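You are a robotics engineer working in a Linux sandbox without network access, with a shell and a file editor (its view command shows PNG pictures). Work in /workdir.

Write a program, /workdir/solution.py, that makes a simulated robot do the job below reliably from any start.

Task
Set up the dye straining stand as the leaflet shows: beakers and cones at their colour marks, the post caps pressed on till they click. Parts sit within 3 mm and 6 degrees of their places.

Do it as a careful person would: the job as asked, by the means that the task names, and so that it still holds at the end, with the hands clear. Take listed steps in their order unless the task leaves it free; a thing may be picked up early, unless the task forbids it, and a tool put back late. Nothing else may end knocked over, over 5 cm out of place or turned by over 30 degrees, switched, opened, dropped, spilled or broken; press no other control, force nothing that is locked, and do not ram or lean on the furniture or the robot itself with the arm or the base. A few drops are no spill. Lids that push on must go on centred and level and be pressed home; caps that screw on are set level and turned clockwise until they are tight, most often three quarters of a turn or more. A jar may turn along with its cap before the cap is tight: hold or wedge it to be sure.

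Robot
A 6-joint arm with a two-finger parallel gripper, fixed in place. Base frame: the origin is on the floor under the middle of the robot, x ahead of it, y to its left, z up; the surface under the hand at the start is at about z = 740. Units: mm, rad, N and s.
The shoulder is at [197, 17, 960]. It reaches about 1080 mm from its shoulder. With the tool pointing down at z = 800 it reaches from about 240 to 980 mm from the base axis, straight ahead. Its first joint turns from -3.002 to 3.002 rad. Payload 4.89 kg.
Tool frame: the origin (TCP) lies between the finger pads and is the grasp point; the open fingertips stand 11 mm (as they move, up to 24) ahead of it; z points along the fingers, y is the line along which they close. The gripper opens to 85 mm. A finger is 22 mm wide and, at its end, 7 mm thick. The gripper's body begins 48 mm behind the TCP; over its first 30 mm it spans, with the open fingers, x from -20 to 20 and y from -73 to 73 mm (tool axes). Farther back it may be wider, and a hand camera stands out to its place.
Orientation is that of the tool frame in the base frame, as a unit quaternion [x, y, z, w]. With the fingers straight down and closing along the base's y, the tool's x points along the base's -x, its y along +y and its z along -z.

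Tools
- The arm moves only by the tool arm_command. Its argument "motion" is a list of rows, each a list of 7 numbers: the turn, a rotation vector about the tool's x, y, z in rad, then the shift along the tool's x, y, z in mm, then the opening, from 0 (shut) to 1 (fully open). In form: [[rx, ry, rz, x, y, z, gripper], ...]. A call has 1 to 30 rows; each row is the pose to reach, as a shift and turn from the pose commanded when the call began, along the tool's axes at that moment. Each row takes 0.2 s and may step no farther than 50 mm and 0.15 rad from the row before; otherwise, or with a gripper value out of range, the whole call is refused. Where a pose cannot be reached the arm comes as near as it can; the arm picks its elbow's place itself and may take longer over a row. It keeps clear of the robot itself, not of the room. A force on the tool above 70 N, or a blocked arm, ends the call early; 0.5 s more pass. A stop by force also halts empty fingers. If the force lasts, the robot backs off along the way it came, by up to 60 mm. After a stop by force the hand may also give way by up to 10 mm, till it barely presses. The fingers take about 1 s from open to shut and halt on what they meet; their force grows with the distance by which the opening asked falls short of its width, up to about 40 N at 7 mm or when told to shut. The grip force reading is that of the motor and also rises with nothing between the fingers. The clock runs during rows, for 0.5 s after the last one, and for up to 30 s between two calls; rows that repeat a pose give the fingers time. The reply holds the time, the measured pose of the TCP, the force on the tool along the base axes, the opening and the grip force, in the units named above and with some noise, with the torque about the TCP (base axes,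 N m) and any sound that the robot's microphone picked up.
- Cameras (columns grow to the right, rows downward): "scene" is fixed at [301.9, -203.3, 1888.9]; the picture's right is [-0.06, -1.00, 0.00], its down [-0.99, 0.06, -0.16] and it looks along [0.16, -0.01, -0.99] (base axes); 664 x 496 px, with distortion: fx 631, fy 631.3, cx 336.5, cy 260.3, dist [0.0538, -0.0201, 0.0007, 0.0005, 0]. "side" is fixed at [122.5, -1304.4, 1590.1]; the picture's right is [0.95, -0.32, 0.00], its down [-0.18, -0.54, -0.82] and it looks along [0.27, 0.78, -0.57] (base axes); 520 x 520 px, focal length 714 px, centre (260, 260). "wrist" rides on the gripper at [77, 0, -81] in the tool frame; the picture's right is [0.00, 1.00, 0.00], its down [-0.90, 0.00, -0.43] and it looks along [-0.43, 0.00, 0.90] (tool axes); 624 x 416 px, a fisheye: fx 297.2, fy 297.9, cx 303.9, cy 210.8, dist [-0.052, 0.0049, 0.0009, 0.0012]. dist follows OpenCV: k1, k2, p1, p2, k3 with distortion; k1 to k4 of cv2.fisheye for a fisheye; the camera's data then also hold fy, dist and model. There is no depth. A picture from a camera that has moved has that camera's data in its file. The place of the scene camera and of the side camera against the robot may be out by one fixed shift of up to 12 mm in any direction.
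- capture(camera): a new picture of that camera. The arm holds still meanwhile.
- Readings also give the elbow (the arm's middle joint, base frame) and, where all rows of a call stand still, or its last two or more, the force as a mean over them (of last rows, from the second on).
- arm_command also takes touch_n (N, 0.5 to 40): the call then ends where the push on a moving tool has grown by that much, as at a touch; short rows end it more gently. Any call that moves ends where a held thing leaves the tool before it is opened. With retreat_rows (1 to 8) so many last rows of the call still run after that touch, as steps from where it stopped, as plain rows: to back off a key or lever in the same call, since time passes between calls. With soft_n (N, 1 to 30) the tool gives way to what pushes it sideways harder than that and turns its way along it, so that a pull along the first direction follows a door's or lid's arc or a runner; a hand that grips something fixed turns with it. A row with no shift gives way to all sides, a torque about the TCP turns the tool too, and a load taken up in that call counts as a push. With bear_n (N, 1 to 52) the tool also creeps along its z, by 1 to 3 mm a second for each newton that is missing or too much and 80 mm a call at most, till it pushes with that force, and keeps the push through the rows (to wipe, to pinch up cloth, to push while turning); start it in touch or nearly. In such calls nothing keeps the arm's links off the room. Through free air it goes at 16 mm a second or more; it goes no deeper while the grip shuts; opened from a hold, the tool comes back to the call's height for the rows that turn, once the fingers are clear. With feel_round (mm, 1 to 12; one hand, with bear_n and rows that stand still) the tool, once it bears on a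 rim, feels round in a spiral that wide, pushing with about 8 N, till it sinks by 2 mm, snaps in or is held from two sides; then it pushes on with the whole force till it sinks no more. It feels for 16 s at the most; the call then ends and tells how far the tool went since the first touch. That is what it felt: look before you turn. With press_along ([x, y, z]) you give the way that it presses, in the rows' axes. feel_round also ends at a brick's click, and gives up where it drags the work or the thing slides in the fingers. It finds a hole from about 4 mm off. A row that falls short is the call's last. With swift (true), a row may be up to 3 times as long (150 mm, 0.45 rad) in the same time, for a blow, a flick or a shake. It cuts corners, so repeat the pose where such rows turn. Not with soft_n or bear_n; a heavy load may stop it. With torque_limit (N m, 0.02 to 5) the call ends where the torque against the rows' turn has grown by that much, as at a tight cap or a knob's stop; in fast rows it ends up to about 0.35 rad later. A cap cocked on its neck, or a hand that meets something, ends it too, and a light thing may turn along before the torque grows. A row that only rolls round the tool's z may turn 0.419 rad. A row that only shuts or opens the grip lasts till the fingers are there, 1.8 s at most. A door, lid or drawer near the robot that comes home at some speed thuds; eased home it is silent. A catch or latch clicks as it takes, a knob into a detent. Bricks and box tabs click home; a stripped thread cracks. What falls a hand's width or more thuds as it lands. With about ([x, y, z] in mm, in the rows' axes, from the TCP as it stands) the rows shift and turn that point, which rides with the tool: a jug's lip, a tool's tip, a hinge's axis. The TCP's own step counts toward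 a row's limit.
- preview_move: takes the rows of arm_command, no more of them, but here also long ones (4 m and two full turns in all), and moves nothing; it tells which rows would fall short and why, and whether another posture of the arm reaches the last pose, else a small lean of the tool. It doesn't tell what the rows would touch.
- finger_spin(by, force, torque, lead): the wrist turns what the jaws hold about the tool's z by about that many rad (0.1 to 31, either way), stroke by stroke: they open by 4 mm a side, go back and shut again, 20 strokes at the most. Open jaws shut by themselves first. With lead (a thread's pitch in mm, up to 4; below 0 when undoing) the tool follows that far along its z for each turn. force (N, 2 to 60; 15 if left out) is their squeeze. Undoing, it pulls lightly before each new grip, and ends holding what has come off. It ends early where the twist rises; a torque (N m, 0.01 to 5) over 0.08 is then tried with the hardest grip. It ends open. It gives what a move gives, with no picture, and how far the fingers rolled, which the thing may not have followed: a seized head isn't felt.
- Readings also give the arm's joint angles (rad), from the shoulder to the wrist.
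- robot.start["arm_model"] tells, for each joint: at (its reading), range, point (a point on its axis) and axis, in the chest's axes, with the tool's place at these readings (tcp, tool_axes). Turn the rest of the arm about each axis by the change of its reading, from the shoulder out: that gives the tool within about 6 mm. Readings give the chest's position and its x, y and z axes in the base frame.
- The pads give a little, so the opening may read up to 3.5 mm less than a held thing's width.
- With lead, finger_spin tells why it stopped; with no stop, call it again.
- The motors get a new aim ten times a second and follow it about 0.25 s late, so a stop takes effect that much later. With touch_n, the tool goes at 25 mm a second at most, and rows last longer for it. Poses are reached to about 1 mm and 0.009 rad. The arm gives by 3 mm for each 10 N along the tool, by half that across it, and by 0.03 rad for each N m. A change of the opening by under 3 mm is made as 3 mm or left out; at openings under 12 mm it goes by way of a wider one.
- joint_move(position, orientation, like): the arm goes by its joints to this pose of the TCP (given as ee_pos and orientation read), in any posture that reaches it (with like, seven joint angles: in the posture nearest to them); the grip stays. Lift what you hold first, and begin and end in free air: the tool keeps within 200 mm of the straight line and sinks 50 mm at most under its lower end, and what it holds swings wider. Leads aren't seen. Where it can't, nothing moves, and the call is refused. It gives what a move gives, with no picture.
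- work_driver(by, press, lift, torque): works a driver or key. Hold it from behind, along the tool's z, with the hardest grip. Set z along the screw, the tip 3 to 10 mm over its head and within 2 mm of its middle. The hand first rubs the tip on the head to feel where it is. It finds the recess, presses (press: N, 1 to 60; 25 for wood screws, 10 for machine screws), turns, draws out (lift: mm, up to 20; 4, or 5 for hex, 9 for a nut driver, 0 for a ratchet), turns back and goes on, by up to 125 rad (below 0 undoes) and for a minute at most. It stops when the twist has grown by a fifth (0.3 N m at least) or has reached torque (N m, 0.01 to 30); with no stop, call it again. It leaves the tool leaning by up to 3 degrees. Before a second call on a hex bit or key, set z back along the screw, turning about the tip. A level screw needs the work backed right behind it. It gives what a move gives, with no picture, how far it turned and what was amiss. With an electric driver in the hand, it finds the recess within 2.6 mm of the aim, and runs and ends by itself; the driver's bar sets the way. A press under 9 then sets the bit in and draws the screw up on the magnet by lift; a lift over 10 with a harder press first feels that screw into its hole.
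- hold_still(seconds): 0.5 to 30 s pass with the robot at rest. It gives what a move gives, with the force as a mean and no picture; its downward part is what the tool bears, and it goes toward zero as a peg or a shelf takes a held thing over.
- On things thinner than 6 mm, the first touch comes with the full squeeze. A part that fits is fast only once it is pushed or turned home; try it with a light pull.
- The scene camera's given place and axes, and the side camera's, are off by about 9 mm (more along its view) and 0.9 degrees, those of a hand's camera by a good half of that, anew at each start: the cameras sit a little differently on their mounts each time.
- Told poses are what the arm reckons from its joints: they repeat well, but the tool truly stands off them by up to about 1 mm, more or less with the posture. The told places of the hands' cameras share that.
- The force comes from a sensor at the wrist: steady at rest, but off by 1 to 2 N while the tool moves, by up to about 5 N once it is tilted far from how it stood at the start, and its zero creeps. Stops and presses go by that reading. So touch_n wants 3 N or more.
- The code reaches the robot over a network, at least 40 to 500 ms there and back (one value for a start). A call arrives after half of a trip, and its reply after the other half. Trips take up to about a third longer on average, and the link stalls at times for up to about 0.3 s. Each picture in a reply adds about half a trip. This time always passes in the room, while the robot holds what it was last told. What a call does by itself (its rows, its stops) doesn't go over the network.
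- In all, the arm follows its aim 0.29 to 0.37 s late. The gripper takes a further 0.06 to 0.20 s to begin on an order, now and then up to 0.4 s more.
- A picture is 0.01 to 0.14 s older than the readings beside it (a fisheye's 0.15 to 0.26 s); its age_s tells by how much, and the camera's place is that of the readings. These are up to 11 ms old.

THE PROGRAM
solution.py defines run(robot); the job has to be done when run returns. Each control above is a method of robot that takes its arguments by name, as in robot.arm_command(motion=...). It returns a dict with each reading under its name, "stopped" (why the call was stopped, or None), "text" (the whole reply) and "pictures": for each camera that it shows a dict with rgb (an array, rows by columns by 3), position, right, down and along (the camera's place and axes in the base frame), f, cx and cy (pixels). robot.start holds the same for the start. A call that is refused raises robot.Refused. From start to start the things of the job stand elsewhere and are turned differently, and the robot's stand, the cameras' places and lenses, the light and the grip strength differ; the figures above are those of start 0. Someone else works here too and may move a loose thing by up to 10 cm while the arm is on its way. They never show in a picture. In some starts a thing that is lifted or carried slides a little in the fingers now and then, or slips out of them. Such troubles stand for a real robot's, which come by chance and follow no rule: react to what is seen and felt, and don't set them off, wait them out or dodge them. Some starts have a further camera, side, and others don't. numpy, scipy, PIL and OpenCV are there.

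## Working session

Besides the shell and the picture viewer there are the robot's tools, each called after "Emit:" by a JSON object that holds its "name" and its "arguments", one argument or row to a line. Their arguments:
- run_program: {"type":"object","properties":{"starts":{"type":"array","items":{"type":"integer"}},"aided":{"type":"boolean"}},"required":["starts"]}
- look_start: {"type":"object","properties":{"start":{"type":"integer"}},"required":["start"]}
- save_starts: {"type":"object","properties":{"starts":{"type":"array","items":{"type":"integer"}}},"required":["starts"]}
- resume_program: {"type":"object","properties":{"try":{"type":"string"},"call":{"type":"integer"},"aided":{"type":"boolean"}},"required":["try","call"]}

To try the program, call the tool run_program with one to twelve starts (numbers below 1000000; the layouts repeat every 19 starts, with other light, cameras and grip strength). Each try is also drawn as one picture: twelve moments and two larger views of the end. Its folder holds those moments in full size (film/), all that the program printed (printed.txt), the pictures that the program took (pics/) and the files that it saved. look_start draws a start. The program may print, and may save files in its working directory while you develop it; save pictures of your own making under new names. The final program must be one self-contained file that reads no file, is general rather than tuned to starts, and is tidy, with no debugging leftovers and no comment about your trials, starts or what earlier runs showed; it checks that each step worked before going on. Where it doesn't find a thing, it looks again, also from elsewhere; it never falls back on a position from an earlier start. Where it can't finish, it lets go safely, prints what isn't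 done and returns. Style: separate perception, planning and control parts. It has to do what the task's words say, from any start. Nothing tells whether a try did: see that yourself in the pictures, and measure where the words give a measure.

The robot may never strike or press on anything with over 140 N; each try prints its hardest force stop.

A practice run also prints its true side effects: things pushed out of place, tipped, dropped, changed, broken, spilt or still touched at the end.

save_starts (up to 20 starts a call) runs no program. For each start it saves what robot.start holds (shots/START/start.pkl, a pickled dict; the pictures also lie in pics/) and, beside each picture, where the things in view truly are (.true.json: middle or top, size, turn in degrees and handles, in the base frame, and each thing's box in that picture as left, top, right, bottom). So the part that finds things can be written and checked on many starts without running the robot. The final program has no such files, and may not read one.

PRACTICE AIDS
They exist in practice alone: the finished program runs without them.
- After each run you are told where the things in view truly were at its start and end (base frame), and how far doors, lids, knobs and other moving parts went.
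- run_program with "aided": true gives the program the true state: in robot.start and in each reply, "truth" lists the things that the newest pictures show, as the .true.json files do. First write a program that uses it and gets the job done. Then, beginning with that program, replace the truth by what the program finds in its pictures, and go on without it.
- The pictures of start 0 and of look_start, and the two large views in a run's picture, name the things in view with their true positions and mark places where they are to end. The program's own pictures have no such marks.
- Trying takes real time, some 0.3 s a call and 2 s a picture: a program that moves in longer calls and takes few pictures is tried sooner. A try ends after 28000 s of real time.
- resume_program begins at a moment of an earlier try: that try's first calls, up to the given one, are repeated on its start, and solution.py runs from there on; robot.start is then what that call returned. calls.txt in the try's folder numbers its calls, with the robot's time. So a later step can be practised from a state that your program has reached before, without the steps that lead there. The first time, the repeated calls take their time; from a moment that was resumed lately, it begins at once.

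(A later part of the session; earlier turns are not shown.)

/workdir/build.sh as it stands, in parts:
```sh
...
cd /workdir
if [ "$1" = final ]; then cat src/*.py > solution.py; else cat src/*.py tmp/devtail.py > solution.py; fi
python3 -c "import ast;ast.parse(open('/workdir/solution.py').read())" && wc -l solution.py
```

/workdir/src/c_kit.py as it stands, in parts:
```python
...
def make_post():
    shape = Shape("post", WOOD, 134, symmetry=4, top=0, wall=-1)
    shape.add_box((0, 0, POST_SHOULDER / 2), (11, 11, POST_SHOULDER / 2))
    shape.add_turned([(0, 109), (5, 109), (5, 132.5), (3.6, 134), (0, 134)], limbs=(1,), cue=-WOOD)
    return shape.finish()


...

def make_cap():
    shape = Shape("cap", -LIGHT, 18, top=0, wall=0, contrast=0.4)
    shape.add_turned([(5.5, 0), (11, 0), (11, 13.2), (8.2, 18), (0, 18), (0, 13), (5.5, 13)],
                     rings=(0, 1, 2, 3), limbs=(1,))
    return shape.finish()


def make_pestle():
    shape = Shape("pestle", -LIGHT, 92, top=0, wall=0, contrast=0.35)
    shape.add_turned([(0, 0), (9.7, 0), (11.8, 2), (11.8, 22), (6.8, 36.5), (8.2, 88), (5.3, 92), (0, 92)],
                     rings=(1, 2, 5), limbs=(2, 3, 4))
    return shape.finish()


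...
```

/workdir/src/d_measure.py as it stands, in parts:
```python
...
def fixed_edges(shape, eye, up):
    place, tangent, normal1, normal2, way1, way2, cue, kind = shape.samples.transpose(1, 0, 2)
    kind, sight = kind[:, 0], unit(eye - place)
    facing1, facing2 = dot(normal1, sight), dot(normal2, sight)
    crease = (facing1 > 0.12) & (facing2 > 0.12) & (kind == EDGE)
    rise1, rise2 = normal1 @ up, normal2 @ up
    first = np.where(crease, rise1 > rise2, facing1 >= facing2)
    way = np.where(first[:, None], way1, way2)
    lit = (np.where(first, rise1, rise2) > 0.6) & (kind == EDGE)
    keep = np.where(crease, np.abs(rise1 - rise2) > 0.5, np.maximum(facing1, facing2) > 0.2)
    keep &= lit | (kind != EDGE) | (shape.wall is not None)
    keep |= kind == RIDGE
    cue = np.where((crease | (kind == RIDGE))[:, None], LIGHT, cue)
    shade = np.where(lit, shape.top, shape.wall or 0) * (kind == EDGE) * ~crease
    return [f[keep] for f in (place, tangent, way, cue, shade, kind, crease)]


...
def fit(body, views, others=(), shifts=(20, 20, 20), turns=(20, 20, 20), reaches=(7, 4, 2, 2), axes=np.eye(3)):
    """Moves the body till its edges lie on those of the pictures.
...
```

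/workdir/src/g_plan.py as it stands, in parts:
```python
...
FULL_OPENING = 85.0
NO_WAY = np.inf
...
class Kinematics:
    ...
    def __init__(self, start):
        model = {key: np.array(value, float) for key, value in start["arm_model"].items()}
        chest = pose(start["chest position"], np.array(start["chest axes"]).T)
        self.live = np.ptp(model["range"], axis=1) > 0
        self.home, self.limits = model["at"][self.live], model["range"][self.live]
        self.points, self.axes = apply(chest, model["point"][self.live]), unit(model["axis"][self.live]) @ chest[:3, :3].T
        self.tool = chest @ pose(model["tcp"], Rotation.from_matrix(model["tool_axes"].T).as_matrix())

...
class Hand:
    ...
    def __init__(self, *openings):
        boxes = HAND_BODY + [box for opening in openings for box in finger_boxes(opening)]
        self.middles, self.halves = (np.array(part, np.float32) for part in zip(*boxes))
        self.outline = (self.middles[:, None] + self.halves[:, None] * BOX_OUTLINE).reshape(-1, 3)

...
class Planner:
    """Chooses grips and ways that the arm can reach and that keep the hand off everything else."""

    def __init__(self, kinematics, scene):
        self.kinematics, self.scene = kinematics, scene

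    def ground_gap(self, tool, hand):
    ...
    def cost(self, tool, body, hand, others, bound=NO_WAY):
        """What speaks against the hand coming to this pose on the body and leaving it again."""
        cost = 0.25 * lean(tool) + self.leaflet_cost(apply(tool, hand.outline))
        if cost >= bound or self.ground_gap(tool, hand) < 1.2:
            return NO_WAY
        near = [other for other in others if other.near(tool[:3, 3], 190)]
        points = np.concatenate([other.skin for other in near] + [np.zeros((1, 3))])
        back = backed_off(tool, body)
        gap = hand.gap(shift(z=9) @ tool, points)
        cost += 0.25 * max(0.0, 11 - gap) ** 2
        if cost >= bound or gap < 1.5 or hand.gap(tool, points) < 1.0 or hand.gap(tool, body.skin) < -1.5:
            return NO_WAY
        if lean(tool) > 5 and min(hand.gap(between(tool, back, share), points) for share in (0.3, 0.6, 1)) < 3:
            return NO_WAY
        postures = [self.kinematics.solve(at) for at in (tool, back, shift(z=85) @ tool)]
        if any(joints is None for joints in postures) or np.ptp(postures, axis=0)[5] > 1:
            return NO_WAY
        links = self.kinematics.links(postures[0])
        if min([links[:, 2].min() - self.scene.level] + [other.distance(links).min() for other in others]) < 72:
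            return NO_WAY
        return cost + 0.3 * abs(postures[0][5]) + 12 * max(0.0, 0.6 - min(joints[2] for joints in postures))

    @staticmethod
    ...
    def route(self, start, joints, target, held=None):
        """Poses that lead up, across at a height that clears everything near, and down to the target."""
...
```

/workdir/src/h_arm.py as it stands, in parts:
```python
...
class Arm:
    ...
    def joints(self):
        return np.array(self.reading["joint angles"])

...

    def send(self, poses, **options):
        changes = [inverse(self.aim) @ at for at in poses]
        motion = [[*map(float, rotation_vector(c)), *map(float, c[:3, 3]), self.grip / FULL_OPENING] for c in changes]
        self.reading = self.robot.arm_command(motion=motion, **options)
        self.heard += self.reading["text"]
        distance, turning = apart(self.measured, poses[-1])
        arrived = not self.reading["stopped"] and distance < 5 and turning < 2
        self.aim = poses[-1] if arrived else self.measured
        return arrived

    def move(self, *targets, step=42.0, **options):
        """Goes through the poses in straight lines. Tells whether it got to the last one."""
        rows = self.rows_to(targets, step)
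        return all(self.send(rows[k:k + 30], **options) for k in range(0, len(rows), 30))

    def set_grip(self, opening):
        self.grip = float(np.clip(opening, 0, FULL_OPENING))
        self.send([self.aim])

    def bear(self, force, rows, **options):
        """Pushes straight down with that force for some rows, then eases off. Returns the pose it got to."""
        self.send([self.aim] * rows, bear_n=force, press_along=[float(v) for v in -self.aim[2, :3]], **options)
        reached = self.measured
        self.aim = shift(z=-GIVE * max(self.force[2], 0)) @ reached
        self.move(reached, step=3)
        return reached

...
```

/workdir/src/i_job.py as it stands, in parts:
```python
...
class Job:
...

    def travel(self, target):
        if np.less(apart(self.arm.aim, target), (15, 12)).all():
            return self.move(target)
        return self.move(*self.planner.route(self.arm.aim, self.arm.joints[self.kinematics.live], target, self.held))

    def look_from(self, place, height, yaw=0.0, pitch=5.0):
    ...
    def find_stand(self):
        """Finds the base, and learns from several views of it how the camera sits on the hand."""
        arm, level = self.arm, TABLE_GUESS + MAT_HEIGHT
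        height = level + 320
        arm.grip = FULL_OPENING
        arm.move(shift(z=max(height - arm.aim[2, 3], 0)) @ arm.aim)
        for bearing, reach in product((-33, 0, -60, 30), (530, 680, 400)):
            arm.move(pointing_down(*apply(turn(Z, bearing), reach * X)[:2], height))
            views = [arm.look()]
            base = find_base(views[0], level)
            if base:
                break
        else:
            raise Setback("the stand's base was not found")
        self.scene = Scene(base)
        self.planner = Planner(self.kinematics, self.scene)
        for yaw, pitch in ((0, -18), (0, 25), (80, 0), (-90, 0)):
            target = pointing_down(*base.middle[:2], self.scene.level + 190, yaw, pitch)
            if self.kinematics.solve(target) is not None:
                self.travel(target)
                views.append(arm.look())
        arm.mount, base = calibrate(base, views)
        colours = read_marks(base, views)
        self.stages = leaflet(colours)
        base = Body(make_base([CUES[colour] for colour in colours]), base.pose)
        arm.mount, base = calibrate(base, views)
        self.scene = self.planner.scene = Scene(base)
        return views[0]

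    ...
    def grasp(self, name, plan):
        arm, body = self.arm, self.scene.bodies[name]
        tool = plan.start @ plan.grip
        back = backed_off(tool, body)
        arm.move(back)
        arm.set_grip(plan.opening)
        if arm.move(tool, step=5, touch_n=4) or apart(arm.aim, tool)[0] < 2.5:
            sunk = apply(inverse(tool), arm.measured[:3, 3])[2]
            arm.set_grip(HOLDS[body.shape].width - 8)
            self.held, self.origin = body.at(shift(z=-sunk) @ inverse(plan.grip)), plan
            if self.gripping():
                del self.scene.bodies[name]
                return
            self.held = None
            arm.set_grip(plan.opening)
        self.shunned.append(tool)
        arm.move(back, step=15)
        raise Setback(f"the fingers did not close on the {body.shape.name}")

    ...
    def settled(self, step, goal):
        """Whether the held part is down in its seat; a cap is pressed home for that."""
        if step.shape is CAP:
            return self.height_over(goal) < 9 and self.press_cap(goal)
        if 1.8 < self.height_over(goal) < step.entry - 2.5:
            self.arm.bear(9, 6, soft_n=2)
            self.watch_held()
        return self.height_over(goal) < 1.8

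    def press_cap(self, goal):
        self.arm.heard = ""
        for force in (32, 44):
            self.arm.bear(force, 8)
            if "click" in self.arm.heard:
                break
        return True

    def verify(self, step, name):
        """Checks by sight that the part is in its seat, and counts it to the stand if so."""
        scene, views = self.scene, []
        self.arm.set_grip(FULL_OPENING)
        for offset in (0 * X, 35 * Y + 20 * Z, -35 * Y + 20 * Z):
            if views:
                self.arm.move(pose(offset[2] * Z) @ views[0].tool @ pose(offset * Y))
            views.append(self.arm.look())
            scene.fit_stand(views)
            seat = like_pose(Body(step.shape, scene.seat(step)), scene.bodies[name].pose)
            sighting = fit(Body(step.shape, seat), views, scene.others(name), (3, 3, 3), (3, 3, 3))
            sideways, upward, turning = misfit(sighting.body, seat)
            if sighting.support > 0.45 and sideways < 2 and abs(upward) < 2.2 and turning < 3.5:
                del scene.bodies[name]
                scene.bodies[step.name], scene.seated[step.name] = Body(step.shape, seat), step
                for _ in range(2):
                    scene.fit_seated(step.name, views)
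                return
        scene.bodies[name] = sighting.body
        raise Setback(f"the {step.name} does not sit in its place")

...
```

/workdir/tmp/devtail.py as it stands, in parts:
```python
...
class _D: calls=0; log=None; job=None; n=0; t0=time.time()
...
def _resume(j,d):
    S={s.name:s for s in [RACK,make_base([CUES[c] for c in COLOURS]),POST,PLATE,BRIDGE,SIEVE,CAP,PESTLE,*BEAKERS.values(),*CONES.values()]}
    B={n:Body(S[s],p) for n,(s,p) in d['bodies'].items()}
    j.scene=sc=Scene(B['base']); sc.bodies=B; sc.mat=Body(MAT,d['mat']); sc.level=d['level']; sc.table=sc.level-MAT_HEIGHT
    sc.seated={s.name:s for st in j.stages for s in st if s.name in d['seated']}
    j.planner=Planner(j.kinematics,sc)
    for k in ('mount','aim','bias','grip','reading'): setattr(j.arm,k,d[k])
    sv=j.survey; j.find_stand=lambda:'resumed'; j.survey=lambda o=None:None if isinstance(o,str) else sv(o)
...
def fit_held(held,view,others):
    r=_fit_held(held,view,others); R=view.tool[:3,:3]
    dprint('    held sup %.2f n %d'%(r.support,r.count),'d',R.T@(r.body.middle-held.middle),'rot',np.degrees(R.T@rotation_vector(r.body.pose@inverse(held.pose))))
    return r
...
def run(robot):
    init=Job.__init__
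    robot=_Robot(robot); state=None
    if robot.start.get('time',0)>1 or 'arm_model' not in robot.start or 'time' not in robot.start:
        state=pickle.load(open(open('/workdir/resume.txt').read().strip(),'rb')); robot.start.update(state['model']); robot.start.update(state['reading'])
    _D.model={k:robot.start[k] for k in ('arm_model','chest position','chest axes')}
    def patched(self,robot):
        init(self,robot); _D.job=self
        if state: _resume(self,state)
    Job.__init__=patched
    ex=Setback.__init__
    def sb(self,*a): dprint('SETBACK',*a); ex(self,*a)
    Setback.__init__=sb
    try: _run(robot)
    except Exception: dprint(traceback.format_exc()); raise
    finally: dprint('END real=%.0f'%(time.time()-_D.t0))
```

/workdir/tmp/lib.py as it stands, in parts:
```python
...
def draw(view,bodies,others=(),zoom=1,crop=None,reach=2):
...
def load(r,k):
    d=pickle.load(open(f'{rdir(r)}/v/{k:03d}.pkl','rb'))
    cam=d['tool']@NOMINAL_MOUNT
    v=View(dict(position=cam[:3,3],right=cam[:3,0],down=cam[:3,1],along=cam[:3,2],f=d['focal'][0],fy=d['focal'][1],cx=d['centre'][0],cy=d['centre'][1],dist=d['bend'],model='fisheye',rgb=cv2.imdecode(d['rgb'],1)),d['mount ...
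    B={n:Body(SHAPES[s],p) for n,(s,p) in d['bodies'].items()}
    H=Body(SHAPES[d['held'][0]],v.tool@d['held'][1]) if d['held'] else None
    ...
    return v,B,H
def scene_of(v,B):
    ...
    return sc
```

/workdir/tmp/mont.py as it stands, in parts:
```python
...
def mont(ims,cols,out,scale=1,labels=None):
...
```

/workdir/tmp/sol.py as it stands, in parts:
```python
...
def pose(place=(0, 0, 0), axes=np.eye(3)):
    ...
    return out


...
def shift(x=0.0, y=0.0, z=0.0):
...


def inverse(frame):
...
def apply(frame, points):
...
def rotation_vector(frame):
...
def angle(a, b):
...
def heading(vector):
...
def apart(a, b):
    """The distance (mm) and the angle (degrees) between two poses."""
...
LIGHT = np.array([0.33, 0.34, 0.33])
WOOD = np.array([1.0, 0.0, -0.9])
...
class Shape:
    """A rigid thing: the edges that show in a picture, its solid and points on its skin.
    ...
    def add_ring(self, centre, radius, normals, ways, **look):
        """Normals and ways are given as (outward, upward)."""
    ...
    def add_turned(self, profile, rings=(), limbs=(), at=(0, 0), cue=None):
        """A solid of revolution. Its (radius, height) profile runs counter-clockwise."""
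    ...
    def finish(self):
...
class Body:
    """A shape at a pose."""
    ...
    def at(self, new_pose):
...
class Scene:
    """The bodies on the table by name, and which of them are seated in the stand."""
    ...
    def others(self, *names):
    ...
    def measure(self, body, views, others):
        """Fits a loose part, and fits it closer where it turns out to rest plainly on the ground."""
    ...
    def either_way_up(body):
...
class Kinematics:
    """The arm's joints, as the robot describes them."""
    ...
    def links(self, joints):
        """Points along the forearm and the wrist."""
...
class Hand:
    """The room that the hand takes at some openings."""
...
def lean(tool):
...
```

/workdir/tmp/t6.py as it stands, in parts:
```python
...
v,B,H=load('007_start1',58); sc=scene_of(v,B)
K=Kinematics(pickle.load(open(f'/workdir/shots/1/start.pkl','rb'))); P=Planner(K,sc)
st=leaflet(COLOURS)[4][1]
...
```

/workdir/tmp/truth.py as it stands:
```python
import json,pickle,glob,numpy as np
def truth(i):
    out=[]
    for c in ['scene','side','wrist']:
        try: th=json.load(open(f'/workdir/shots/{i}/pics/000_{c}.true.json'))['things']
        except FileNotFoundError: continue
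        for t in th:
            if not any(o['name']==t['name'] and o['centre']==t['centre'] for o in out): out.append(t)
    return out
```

View /workdir/tmp/a.png

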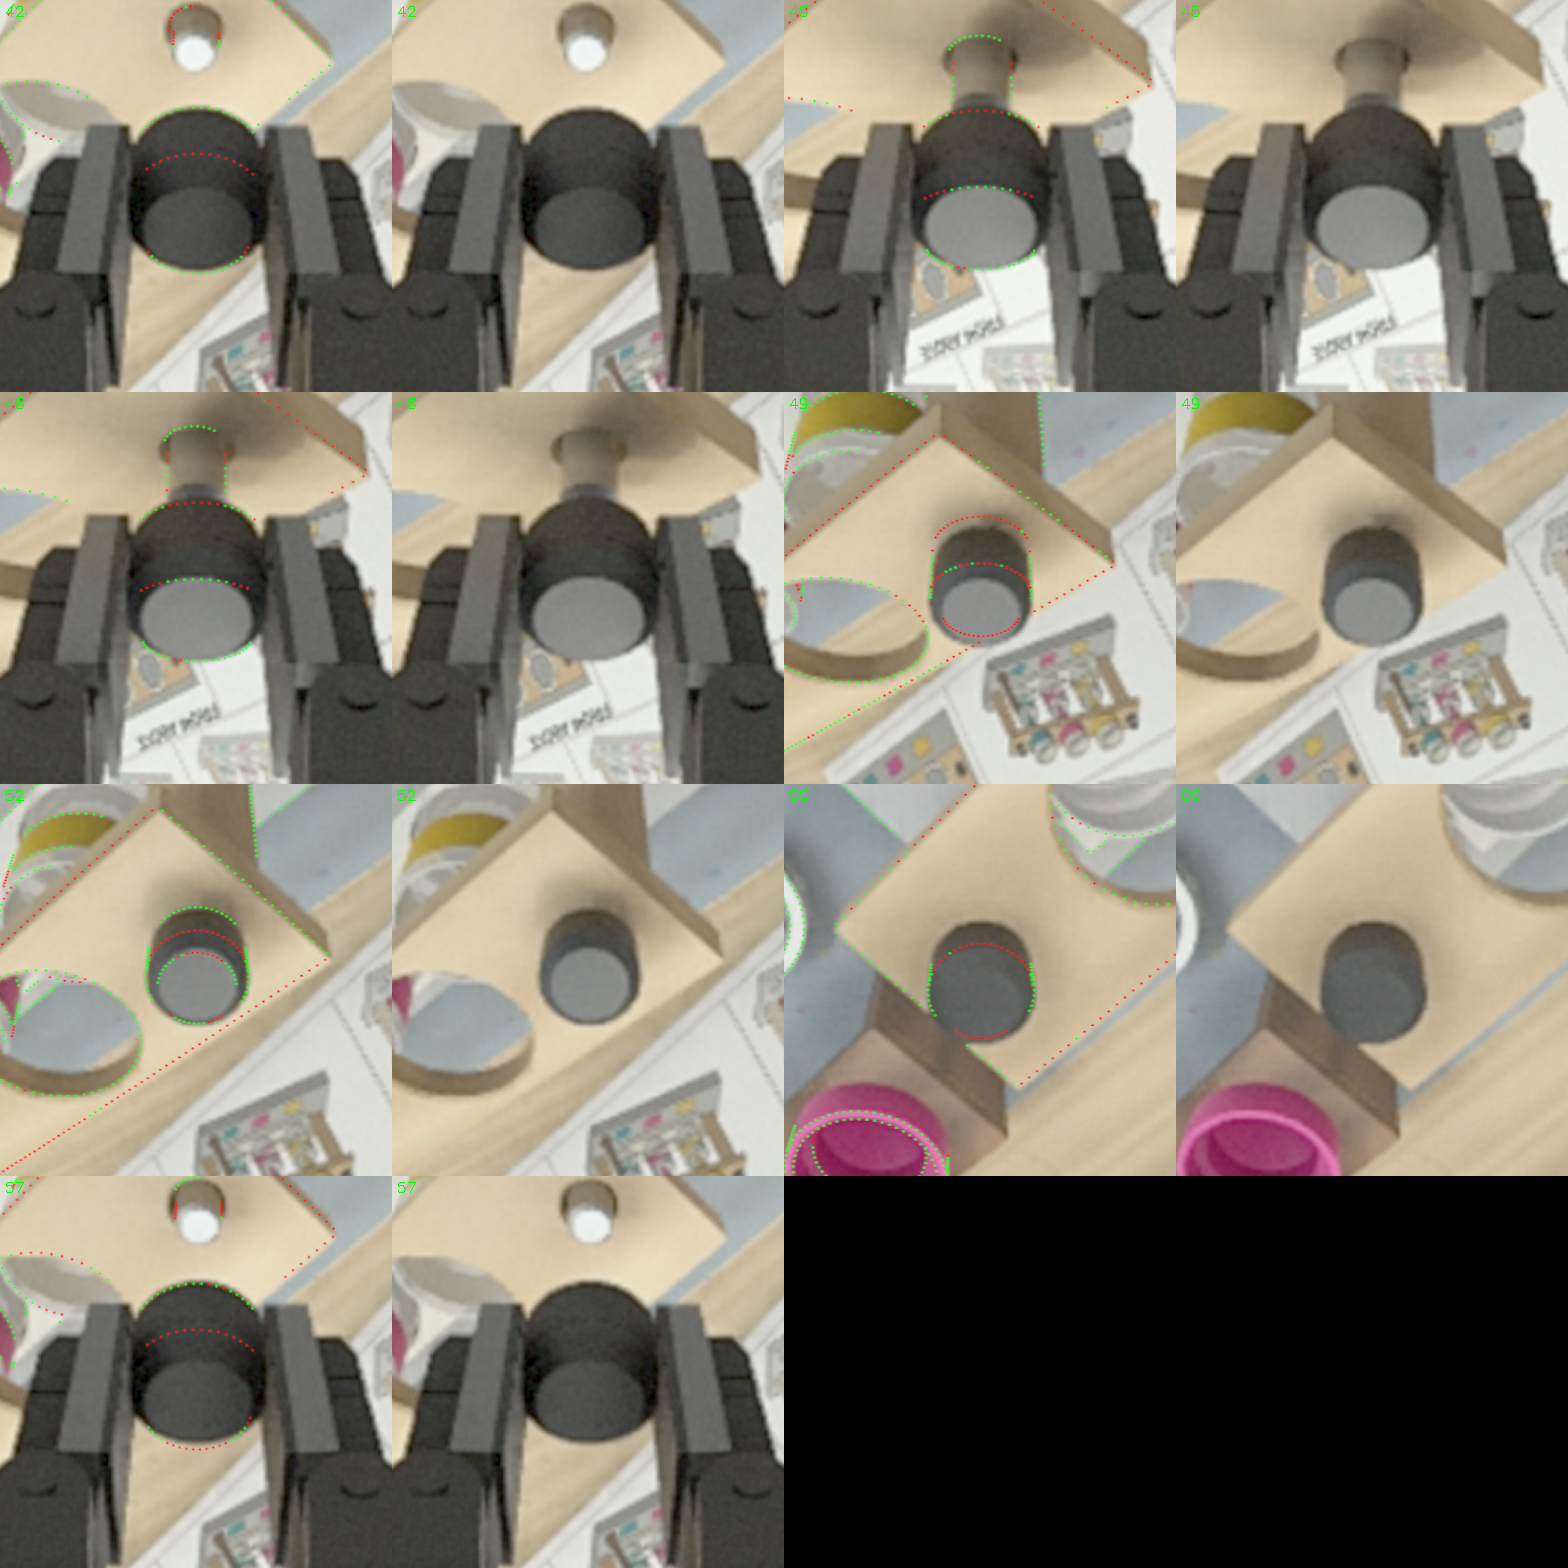

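```bash
cd /workdir/tmp && cat > t8.py <<'E'
from lib import *
import collections
out=pickle.load(open('/workdir/runs/009_start14/prev.pkl','rb'))
K=Kinematics(pickle.load(open(f'/workdir/shots/14/start.pkl','rb')))
print(out[0][2]); 
import re
print(collections.Counter(re.sub(r'[\d.]+','N',r['text'])[:200] for _,_,r in out).most_common(6))
H=Hand(85)
rows=[]
for t,q,r in out:
    pts=apply(t,H.outline); lk=K.links(q)
    rows.append((('body' in r['text'])+2*('short' in r['text'] and 'body' not in r['text'] and 'ow ' in r['text']),np.hypot(*t[:2,3]),np.hypot(*(t[:2,3]-(60,0))),np.hypot(pts[:,0],pts[:,1]).min(),np.hypot(pts[:,0]-60,pts[:,1]).min(),np.hypot(lk[:,0]-60,lk[:,1]).min(),q[2],heading(t[:3,3]),lean(t),t[2,3],pts[:,0].min()))
rows=np.array(rows)
for k in range(4):
    r=rows[rows[:,0]==k]
    if len(r): print(k,len(r),'\n',r.min(0)[1:],'\n',r.max(0)[1:])
print(rows[rows[:,0]==1][:25,1:].round(0))
E
python3 t8.py; cd ..; for s in 1 8; do grep -A1 "STEP\|TOUCH" runs/008_start$s/dev.txt | grep "STEP\|misfit" | head -16 | cut -c1-32 | paste - - ; done
```

```text
{'stopped': None, 'text': 'every row is in reach', 'every row is in reach': '', 'truth': [{'name': 'stand base', 'centre': [421.0, -242.0, 765.0], 'size': [300.0, 120.0, 33.0], 'yaw': -89.0, 'tilt': 0, 'foot_top_z': [749.0, 782.0]}, {'name': 'well plate', 'centre': [244.0, 83.0, 755.0], 'size': [212.0, 58.0, 12.0], 'yaw': 79.0, 'tilt': 0, 'foot_top_z': [749.0, 761.0]}, {'name': 'bridge', 'centre': [286.0, -246.0, 755.0], 'size': [290.0, 58.0, 12.0], 'yaw': -89.0, 'tilt': 0, 'foot_top_z': [749.0, 761.0]}, {'name': 'square post', 'centre': [481.0, 139.0, 816.0], 'size': [22.0, 22.0, 134.0], 'yaw': -89.0, 'tilt': 0, 'foot_top_z': [749.0, 883.0]}, {'name': 'square post', 'centre': [483.0, 59.0, 816.0], 'size':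 [22.0, 22.0, 134.0], 'yaw': -89.0, 'tilt': 0, 'foot_top_z': [749.0, 883.0]}, {'name': 'yellow beaker', 'centre': [378.0, 60.0, 778.0], 'size': [48.0, 48.0, 58.0], 'yaw': -89.0, 'tilt': 0, 'foot_top_z': [749.0, 807.0]}, {'name': 'yellow filter cone', 'centre': [495.0, -620.0, 789.0], 'size': [56.0, 56.0, 69.0], 'yaw': -89.0, 'tilt': 0, 'foot_top_z': [755.0, 824.0]}, {'name': 'mesh sieve', 'centre': [376.0, -469.0, 759.0], 'size': [56.0, 56.0, 21.0], 'yaw': -1.0, 'tilt': 0, 'foot_top_z': [749.0, 770.0]}, {'name': 'pink beaker', 'centre': [395.0, -45.0, 778.0], 'size': [48.0, 48.0, 58.0], 'yaw': 46.0, 'tilt': 0, 'foot_top_z': [749.0, 807.0]}, {'name': 'pink filter cone', 'centre': [492.0, -472.0, 789.0], 'size': [56.0, 56.0, 69.0], 'yaw': -89.0, 'tilt': 0, 'foot_top_z': [755.0, 824.0]}, {'name': 'mesh sieve', 'centre': [362.0, -549.0, 759.0], 'size': [56.0, 56.0, 21.0], 'yaw': -169.0, 'tilt': 0, 'foot_top_z': [749.0, 770.0]}, {'name': 'teal beaker', 'centre': [354.0, 144.0, 778.0], 'size': [48.0, 48.0, 58.0], 'yaw': 12.0, 'tilt': 0, 'foot_top_z': [749.0, 807.0]}, {'name': 'teal filter cone', 'centre': [493.0, -546.0, 789.0], 'size': [56.0, 56.0, 69.0], 'yaw': -89.0, 'tilt': 0, 'foot_top_z': [755.0, 824.0]}, {'name': 'mesh sieve', 'centre': [336.0, -641.0, 759.0], 'size': [56.0, 56.0, 21.0], 'yaw': 54.0, 'tilt': 0, 'foot_top_z': [749.0, 770.0]}, {'name': 'pestle', 'centre': [485.0, -26.0, 795.0], 'size': [24.0, 24.0, 92.0], 'yaw': -89.0, 'tilt': 0, 'foot_top_z': [749.0, 841.0]}, {'name': 'post cap', 'centre': [268.0, -479.0, 758.0], 'size': [22.0, 22.0, 18.0], 'yaw': 118.0, 'tilt': 0, 'foot_top_z': [749.0, 767.0]}], 'pictures': {}}
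[('every row is in reach', 191), ("would fall short: row N (row N: the arm would meet the robot's body; short by N mm and N rad; no clear posture reaches the last pose from here)", 19), ('would fall short: row N, N (row N: joint N at its end (N is at the shoulder); short by N mm and N rad; another posture of the arm reaches the last pose)', 9), ("would fall short: row N (row N: the arm would meet the robot's body; short by N mm and N rad; no clear posture reaches the last pose from here; it does with the tool turned by [-N, N, N] rad about the", 8), ("would fall short: row N, N (row N: the arm would meet the robot's body; short by N mm and N rad; another posture of the arm reaches the last pose)", 7), ("would fall short: row N, N (row N: the arm would meet the robot's body; short by N mm and N rad; no clear posture reaches the last pose from here; it does with the tool turned by [-N, N, N] rad about ", 5)]
0 191 
 [217.83 159.06 173.55 115.59   7.19   2.27 -49.64   0.   758.01  63.22] 
 [329.6  292.61 284.82 236.89 163.89   2.79  39.52  48.   789.76 277.61]
1 56 
 [215.34 156.63 144.28  85.49   7.13   2.46 -48.98   0.   760.03  12.66] 
 [329.59 283.37 251.75 209.62 145.73   2.8   36.98  48.   788.94 250.98]
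2 13 
 [229.17 174.51 201.36 142.91   7.21   2.44 -49.13   0.   764.21 102.27] 
 [326.95 286.56 271.66 227.15 128.13   2.79 -17.71  36.   789.08 244.67]
[[271. 221. 198. 147.   9.   3.  30.  36. 788. 176.]
 [272. 212. 188. 128.   8.   3.  -2.  12. 783. 188.]
 [326. 266. 251. 191.  58.   3.   1.  12. 766. 251.]
 [314. 264. 239. 189.  10.   3.  29.  12. 774. 205.]
 [282. 233. 207. 170.   9.   3. -33.  12. 775. 149.]
 [252. 198. 183. 126.  12.   3.  22.  36. 765. 178.]
 [277. 234. 224. 173.   9.   3. -40.  12. 771. 169.]
 [234. 182. 173. 115.  40.   3.  27.  48. 784. 165.]
 [224. 174. 160. 120.  14.   3.  29.  36. 788. 118.]
 [216. 169. 173. 128.  44.   3. -34.  36. 771. 128.]
 [236. 197. 161. 125.  19.   3. -43.  24. 787.  52.]
 [313. 259. 224. 178. 146.   3.  23.  48. 762. 113.]
 [319. 283. 243. 210. 101.   3. -49.  48. 777.  13.]
 [239. 194. 166. 128.  84.   3.  37.  36. 769.  69.]
 [252. 204. 190. 152.  90.   3.  32.  36. 763. 136.]
 [291. 231. 227. 169.   7.   3.  -2.  12. 771. 223.]
 [322. 266. 249. 192.  12.   3. -21.   0. 777. 237.]
 [330. 270. 224. 165.   9.   3.   9.   0. 773. 222.]
 [232. 189. 176. 146.  38.   3. -39.  36. 770. 103.]
 [261. 204. 190. 136.  74.   3. -16.  48. 774. 169.]
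 [257. 198. 186. 128.  46.   3.  -5.  48. 784. 183.]
 [290. 233. 205. 153.  40.   3. -17.  48. 777. 124.]
 [262. 214. 178. 126.  16.   3.  33.  12. 780. 147.]
 [215. 176. 162. 132.  81.   3. -43.  48. 780.  69.]
 [304. 250. 230. 174.   9.   3. -23.  12. 787. 198.]]
STEP well plate t=38 real=97 cal	    misfit [ 0.26 -0.15  0.16]
STEP first post t=98 real=177 ca	    misfit [0.12 1.32 0.45]
STEP second post t=133 real=246 	    misfit [0.3  0.25 0.46]
STEP yellow beaker t=166 real=31	    misfit [0.34 0.05 0.23]
STEP pink beaker t=196 real=369 	    misfit [0.05 0.52 0.48]
STEP teal beaker t=224 real=426 	    misfit [0.14 0.54 0.31]
STEP bridge t=255 real=481 call=	    misfit [0.23 0.64 0.42]
STEP first cap t=285 real=525 ca	    misfit [ 0.64 14.39  0.18]
STEP well plate t=39 real=95 cal	    misfit [0.18 8.32 0.19]
STEP first post t=100 real=204 c	    misfit [0.54 0.38 0.37]
STEP second post t=133 real=267 	    misfit [0.47 0.44 0.26]
STEP yellow beaker t=166 real=32	    misfit [0.22 0.85 0.14]
STEP pink beaker t=195 real=384 	    misfit [0.21 0.41 0.27]
STEP teal beaker t=224 real=441 	    misfit [ 0.44 -0.07  0.09]
STEP bridge t=253 real=490 call=	    misfit [0.25 0.49 0.33]
STEP first cap t=282 real=536 ca	    misfit [ 0.43 13.76  0.32]
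```

```bash
cd /workdir; sed -n '/STEP well/,/STEP first/p' runs/008_start8/dev.txt | cut -c1-200; grep -n "plan loose cap\|locate loose cap" runs/008_start8/dev.txt | head -8 | cut -c1-170; sed -n '/STEP first cap/,/STEP second cap/p' runs/008_start8/dev.txt | grep "held\|misfit" | head -12
```

```text
STEP well plate t=39 real=95 call=21
  plan loose well plate 0 final (377.9 -16.2 748.7 | yaw 87.4 tilt 0.0) lean 0/0 yaw 87/-80 open 72
   look 11 t=70 aim-view [0.03 0.67 0.09] 0.45
  locate loose well plate 0 True (378.0 -16.5 748.5 | yaw 87.3 tilt 0.0) moved [ 0.11 -0.23 -0.19] sup 0.91
   send 12 {'touch_n': 4} ok short [-0.12 -0.16  0.29] F [1.  0.7 0.3] op 72.5 
  grasped op 58.0 of 58 gf 40.0
   look 12 t=86 aim-view [0.21 1.05 1.66] 0.37
    held sup 0.63 n 286 d [-0.19 -0.16  0.01] rot [ 0.04  0.01 -0.14]
    stand True [ 0.12 -0.74 -0.25] 0.06
   look 13 t=88 aim-view [ 0.47 -0.93 -0.69] 0.29
    held sup 0.72 n 286 d [0.03 0.02 0.01] rot [-0.01  0.01 -0.04]
    stand True [0.03 0.54 0.4 ] 0.03
   send 12 {'touch_n': 5} NOT short [ -0.07   0.19 -11.26] F [ 1.   0.8 -0.3] op 58.0 stopped in row 7: TOUCH
    misfit [0.18 8.32 0.19]
   send 6 {'bear_n': 9, 'soft_n': 2} NOT short [ 0.  -0.1  8.3] F [-1.3  1.5  8.8] op 58.0 
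   look 14 t=96 aim-view [ 0.02 -0.52 -0.1 ] 0.12
    held sup 0.77 n 284 d [-0.14  0.02  0.01] rot [-0.03  0.01 -0.  ]
    misfit [ 0.32 -0.    0.35]
   look 15 t=100 aim-view [-0.01 -0.14  0.78] 0.52
    stand True [0.14 0.01 0.01] 0.06
    misfit [ 0.19 -0.79  0.38]
    seated well plate [ 0.14  0.23 -0.06] rel [ 0.2  -0.18 -0.06]
    seated well plate [ 0.    0.03 -0.06] rel [ 0.23 -0.18 -0.12]
STEP first post t=100 real=204 call=42
161:  plan loose cap 1 final (307.3 -574.9 739.7 | yaw -75.0 tilt 0.0) lean 0/0 yaw -75/-75 open 36
163:  locate loose cap 1 True (308.2 -574.4 743.7 | yaw 3.2 tilt 2.9) moved [1.05 0.07 3.98] sup 0.78
238:  plan loose cap 1 final (307.8 -575.0 741.5 | yaw -82.1 tilt 3.2) lean 3/0 yaw -82/-30 open 36
240:  locate loose cap 1 True (308.2 -574.2 743.8 | yaw -75.3 tilt 3.6) moved [0.16 0.7  2.3 ] sup 0.80
295:  plan loose cap 1 final (308.7 -573.9 742.0 | yaw -72.0 tilt 3.4) lean 3/0 yaw -72/-75 open 36
297:  locate loose cap 1 True (308.6 -573.0 744.2 | yaw -82.3 tilt 3.8) moved [0.05 0.88 2.2 ] sup 0.78
384:  plan loose cap 1 final (308.5 -573.1 741.6 | yaw -75.7 tilt 3.8) lean 4/0 yaw -76/-30 open 36
386:  locate loose cap 1 True (308.5 -572.4 744.3 | yaw -72.0 tilt 4.1) moved [0.06 0.73 2.7 ] sup 0.80
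    held sup 0.64 n 44 d [-1.46 -0.04  2.32] rot [-0.01  9.64  0.  ]
    held sup 0.53 n 80 d [-0.26 -0.03  0.35] rot [-0.02 -4.92  0.  ]
    held sup 0.68 n 57 d [-0.07  0.01  0.  ] rot [-0.01  0.    0.  ]
    misfit [ 0.43 13.76  0.32]
    held sup 0.67 n 56 d [-0.02  0.08  0.  ] rot [ 0.02  0.   -0.  ]
    misfit [ 0.69 13.9   0.19]
    held sup 0.69 n 44 d [-0.29 -0.04  0.24] rot [ 0.01  9.55 -0.  ]
    held sup 0.47 n 79 d [ 0.27 -0.01 -0.07] rot [-0.01 -8.76  0.  ]
    held sup 0.66 n 44 d [-0.23 -0.09  0.08] rot [ 0.    9.36 -0.  ]
    held sup 0.46 n 80 d [ 0.33 -0.   -0.21] rot [-0.02 -9.22  0.  ]
    misfit [ 1.44 13.63  0.26]
    held sup 0.67 n 57 d [-0.07  0.    0.  ] rot [-0.03  0.    0.  ]
```

```bash
cd /workdir && python3 - <<'E'
s=open('src/d_measure.py').read()
s=s.replace("keep = np.where(crease, np.abs(rise1 - rise2) > 0.5, np.maximum(facing1, facing2) > 0.2)","brim = (np.maximum(rise1, rise2) > 0.8) & (np.abs(rise1 - rise2) > 0.3)\n    keep = np.where(crease, brim, np.maximum(facing1, facing2) > 0.2)")
open('src/d_measure.py','w').write(s)
s=open('src/c_kit.py').read()
s=s.replace("(0, 109), (5, 109), (5, 132.5), (3.6, 134), (0, 134)], limbs=(1,), cue=-WOOD)","(0, 109), (4.9, 109), (4.9, 131), (3.4, 134), (0, 134)], rings=(3,), limbs=(1,), cue=-WOOD)")
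open('src/c_kit.py','w').write(s)
E
cd tmp; grep -B1 "locate loose cap" ../runs/008_start8/dev.txt | grep look | cut -c1-12 | tr '\n' ' '; cat > t9.py <<'E'
from lib import *
ims=[]
for r,k,n in (('008_start8',41,'loose cap 1'),('008_start8',42,None),('008_start8',10,None),('008_start1',41,'loose cap 1'),('008_start1',56,'loose cap 0')):
    v,B,H=load(r,k)
    if n is None and H is None: continue
    b=H or B[n]; oth=[x for x in B.values() if x is not b]
    ims.append((255*(draw(v,[],(),5,(b.middle,36))/255.)**.55).astype(np.uint8))
    for st in Scene.either_way_up(b):
        f=fit(st,[v],oth,(3,3,.1),(.1,.1,.1)); print(r,k,'%.2f'%f.support,f.count,f.body.middle)
        ims.append(draw(v,[f.body],oth,5,(b.middle,36)))
mont([ims[i] for j in range(3) for i in range(j,len(ims),3)],len(ims)//3,'a.png')
E
python3 t9.py
```

```text
   look 40 t    look 56 t    look 67 t    look 86 t    look 99 t 008_start8 41 0.38 66 [ 536.34 -506.93  942.57]
008_start8 41 0.31 84 [ 535.72 -504.84  942.58]
008_start8 42 0.42 69 [ 536.11 -508.13  904.37]
008_start8 42 0.39 77 [ 535.52 -505.1   904.37]
008_start1 41 0.84 97 [ 263.31 -528.76  756.76]
008_start1 41 0.61 121 [ 263.22 -526.81  756.74]
008_start1 56 0.83 97 [ 296.37 -570.16  756.73]
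008_start1 56 0.62 121 [ 295.91 -568.34  756.71]
```

View /workdir/tmp/a.png

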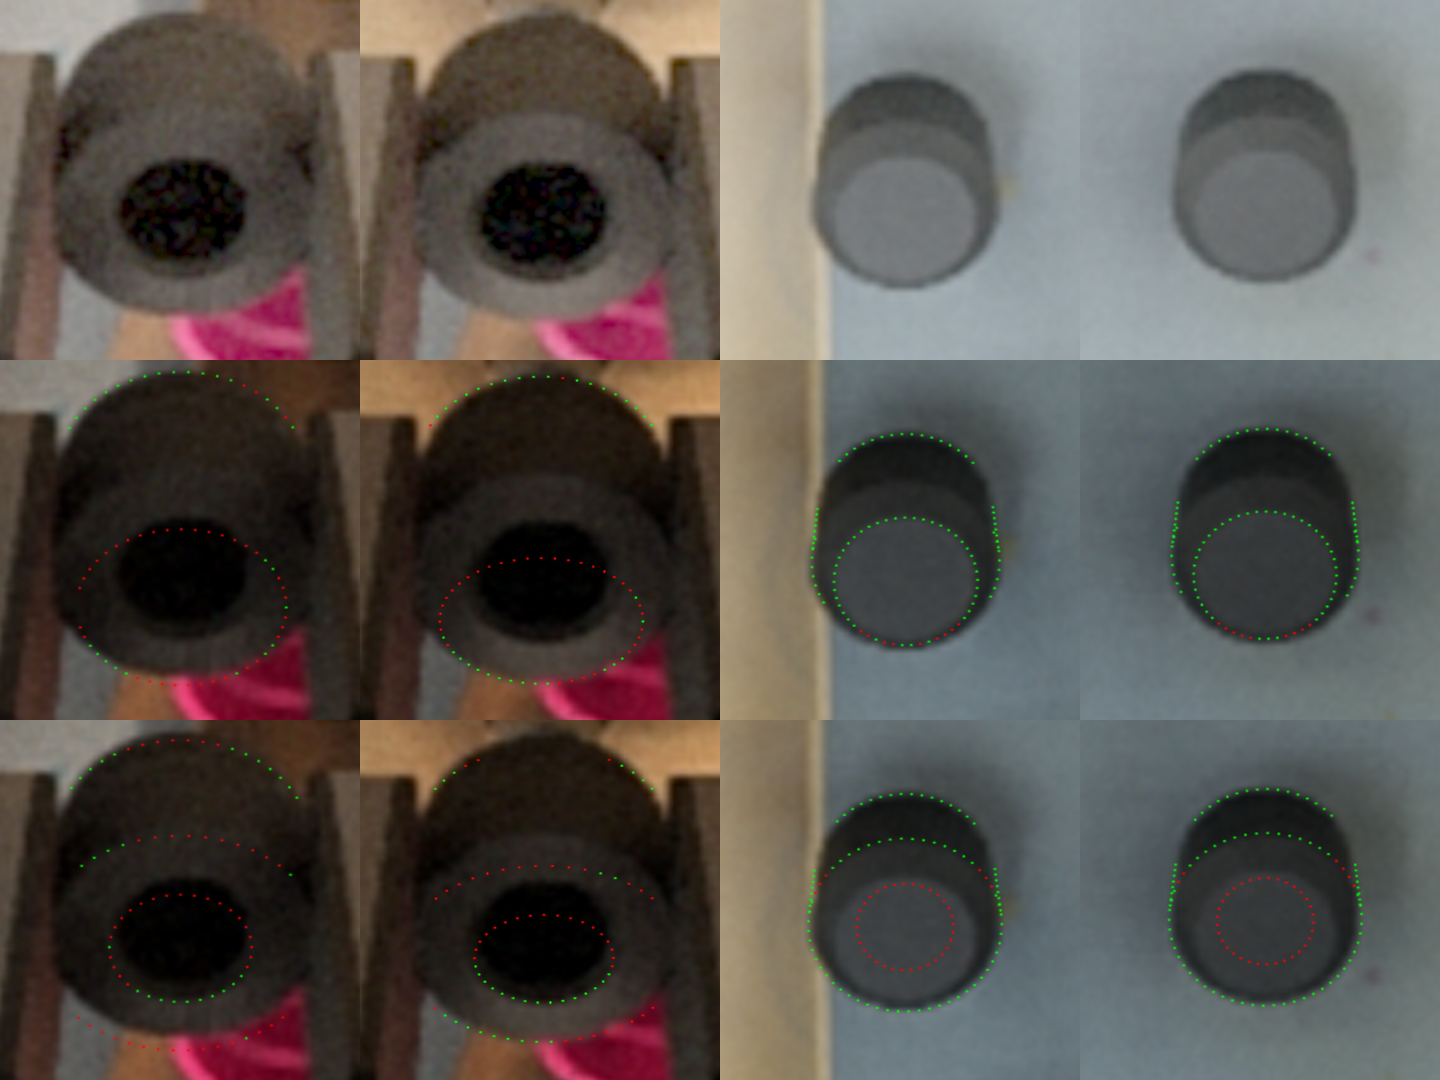

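```bash
cd /workdir && python3 - <<'E'
s=open('src/c_kit.py').read()
a=s.index('def make_cap'); b=s.index('def make_pestle')
s=s[:a]+'''def make_cap():
    shape = Shape("cap", -LIGHT, 18, top=0, wall=0, contrast=0.4)
    shape.add_turned([(5.1, 0), (11, 0), (11, 13.2), (8.2, 18), (0, 18), (0, 13), (5.1, 13)],
                     rings=(1, 2, 3), limbs=(1,))
    shape.add_ring((0, 0, 0), 5.1, ((0, -1), (-1, 0)), ((1, 0), (0, 1)), cue=LIGHT)
    return shape.finish()


'''+s[b:]
open('src/c_kit.py','w').write(s)

s=open('src/g_plan.py').read()
s=s.replace('''    def __init__(self, kinematics, scene):
        self.kinematics, self.scene = kinematics, scene
''','''    def __init__(self, kinematics, scene, allowed):
        """Allowed asks the robot whether a pose keeps the arm clear of its own body."""
        self.kinematics, self.scene, self.allowed = kinematics, scene, allowed
''')
s=s.replace('''        return cost + 0.3 * abs(postures[0][5]) + 12 * max(0.0, 0.6 - min(joints[2] for joints in postures))
''','''        elbows = np.array(postures)[:, 2]
        cost += 0.3 * abs(postures[0][5]) + 12 * max(0.0, 0.6 - elbows.min())
        if cost < bound and elbows.max() > 2.4 and not self.allowed(back, tool @ shift(z=6)):
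            return NO_WAY
        return cost
''')
open('src/g_plan.py','w').write(s)

s=open('src/h_arm.py').read()
s=s.replace('''    def send(self, poses, **options):
        changes = [inverse(self.aim) @ at for at in poses]
        motion = [[*map(float, rotation_vector(c)), *map(float, c[:3, 3]), self.grip / FULL_OPENING] for c in changes]
        self.reading = self.robot.arm_command(motion=motion, **options)
''','''    def motion(self, poses):
        changes = [inverse(self.aim) @ at for at in poses]
        return [[*map(float, rotation_vector(c)), *map(float, c[:3, 3]), self.grip / FULL_OPENING] for c in changes]

    def could_follow(self, poses):
        return "fall short" not in self.robot.preview_move(motion=self.motion(poses[-30:]))["text"]

    def send(self, poses, **options):
        self.reading = self.robot.arm_command(motion=self.motion(poses), **options)
''')
open('src/h_arm.py','w').write(s)

s=open('src/i_job.py').read()
s=s.replace("Planner(self.kinematics, self.scene)","Planner(self.kinematics, self.scene, self.allowed)")
s=s.replace('''    def travel(self, target):
        if np.less(apart(self.arm.aim, target), (15, 12)).all():
            return self.move(target)
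        return self.move(*self.planner.route(self.arm.aim, self.arm.joints[self.kinematics.live], target, self.held))
''','''    def way_to(self, target):
        if np.less(apart(self.arm.aim, target), (15, 12)).all():
            return [target]
        return self.planner.route(self.arm.aim, self.arm.joints[self.kinematics.live], target, self.held)

    def allowed(self, first, last):
        return self.arm.could_follow(self.way_to(first) + [last])

    def travel(self, target):
        return self.move(*self.way_to(target))
''')
a=s.index('    def press_cap'); b=s.index('    def verify')
s=s[:a]+'''    def press_cap(self):
        """Presses the cap on, harder if need be. Tells whether it clicked."""
        self.arm.heard = ""
        for force in (32, 44):
            self.arm.bear(force, 8)
            if "snap" in self.arm.heard or "click" in self.arm.heard:
                return True
        return False

'''+s[b:]
s=s.replace("self.press_cap(goal)","self.press_cap()")
s=s.replace('''            sighting = fit(Body(step.shape, seat), views, scene.others(name), (3, 3, 3), (3, 3, 3))
''','''            swing = step.shape.radius / 20
            sighting = fit(Body(step.shape, seat), views, scene.others(name), (3, 3, 3), (swing, swing, 3))
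''')
s=s.replace('''        arm.move(back)
        arm.set_grip(plan.opening)
''','''        arm.grip = plan.opening
        arm.move(*[back] * 4)
''')
open('src/i_job.py','w').write(s)
s=open('tmp/devtail.py').read()
s=s.replace("Planner(j.kinematics,sc)","Planner(j.kinematics,sc,j.allowed)").replace("'END real=%.0f'%(time.time()-_D.t0)","'END real=%.0f'%(time.time()-_D.t0),time.strftime('%X',time.gmtime(_D.t0))")
open('tmp/devtail.py','w').write(s)
E
cd tmp; sed -i 's/P=Planner(K,sc)/P=Planner(K,sc,lambda *a:True)/' t5.py t6.py; cat > t10.py <<'E'
from lib import *
for r,k,n in (('008_start8',40,'loose cap 1'),('008_start8',56,'loose cap 1'),('008_start8',67,'loose cap 1'),('008_start1',41,'loose cap 1'),('008_start1',56,'loose cap 0'),('008_start1',52,'loose cap 1')):
    v,B,H=load(r,k); sc=scene_of(v,B)
    print(r,k,['%.2f %s tilt %.0f'%(f.support,f.body.middle,angle(f.body.axis,Z)) for f in [sc.measure(st,[v],sc.others(n)) for st in Scene.either_way_up(B[n])]])
for r,ks in (('008_start1',(42,57)),('007_start1',(49,59))):
  for k in ks:
    v,B,H=load(r,k); H=H.at(pose(H.pose[:3,3],Rotation.from_matrix(H.pose[:3,:3]).as_matrix())); f=fit_held(H,v,list(B.values())); R=v.tool[:3,:3]
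    g=fit(H,[v],list(B.values()),(3, 0.3, 1.5), (0.3, 3, 0.3), (10, 6, 3, 2),R)
    for f in (f,g): print('    held sup %.2f n %d'%(f.support,f.count),'d',R.T@(f.body.middle-H.middle),'rot',np.degrees(R.T@rotation_vector(f.body.pose@inverse(H.pose))),end='')
    print()
E
python3 t10.py; ../build.sh
```

```text
008_start8 40 ['0.61 [ 307.46 -571.76  757.96] tilt 18', '0.75 [ 308.22 -574.44  748.6 ] tilt 180']
008_start8 56 ['0.60 [ 308.2  -574.73  752.77] tilt 4', '0.72 [ 308.17 -574.45  748.31] tilt 180']
008_start8 67 ['0.59 [ 308.71 -573.47  753.51] tilt 4', '0.80 [ 308.62 -573.26  748.89] tilt 180']
008_start1 41 ['0.83 [ 263.31 -528.94  756.29] tilt 0', '0.64 [ 263.26 -527.08  756.27] tilt 180']
008_start1 56 ['0.84 [ 296.37 -570.14  756.82] tilt 0', '0.64 [ 295.89 -568.31  756.8 ] tilt 180']
008_start1 52 ['0.86 [ 448.13 -111.5   890.94] tilt 19', '0.58 [ 449.32 -112.63  886.32] tilt 180']
    held sup 0.84 n 67 d [-0.66  0.11  1.1 ] rot [ 0.    0.26 -0.  ]    held sup 0.84 n 67 d [-0.66  0.11  1.1 ] rot [ 0.    0.26 -0.  ]
    held sup 0.83 n 61 d [-0.26  0.16  1.23] rot [ 0.01  0.3  -0.  ]    held sup 0.83 n 61 d [-0.26  0.16  1.23] rot [ 0.01  0.3  -0.  ]
    held sup 0.84 n 64 d [-0.9   0.01  1.1 ] rot [ 0.02  0.25 -0.  ]    held sup 0.84 n 64 d [-0.9   0.01  1.1 ] rot [ 0.02  0.25 -0.  ]
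    held sup 0.64 n 62 d [-0.71 -0.07  0.  ] rot [-0.02 -0.    0.  ]    held sup 0.66 n 62 d [-1.27 -0.06  0.87] rot [-0.03 -0.31  0.  ]
1804 solution.py
```

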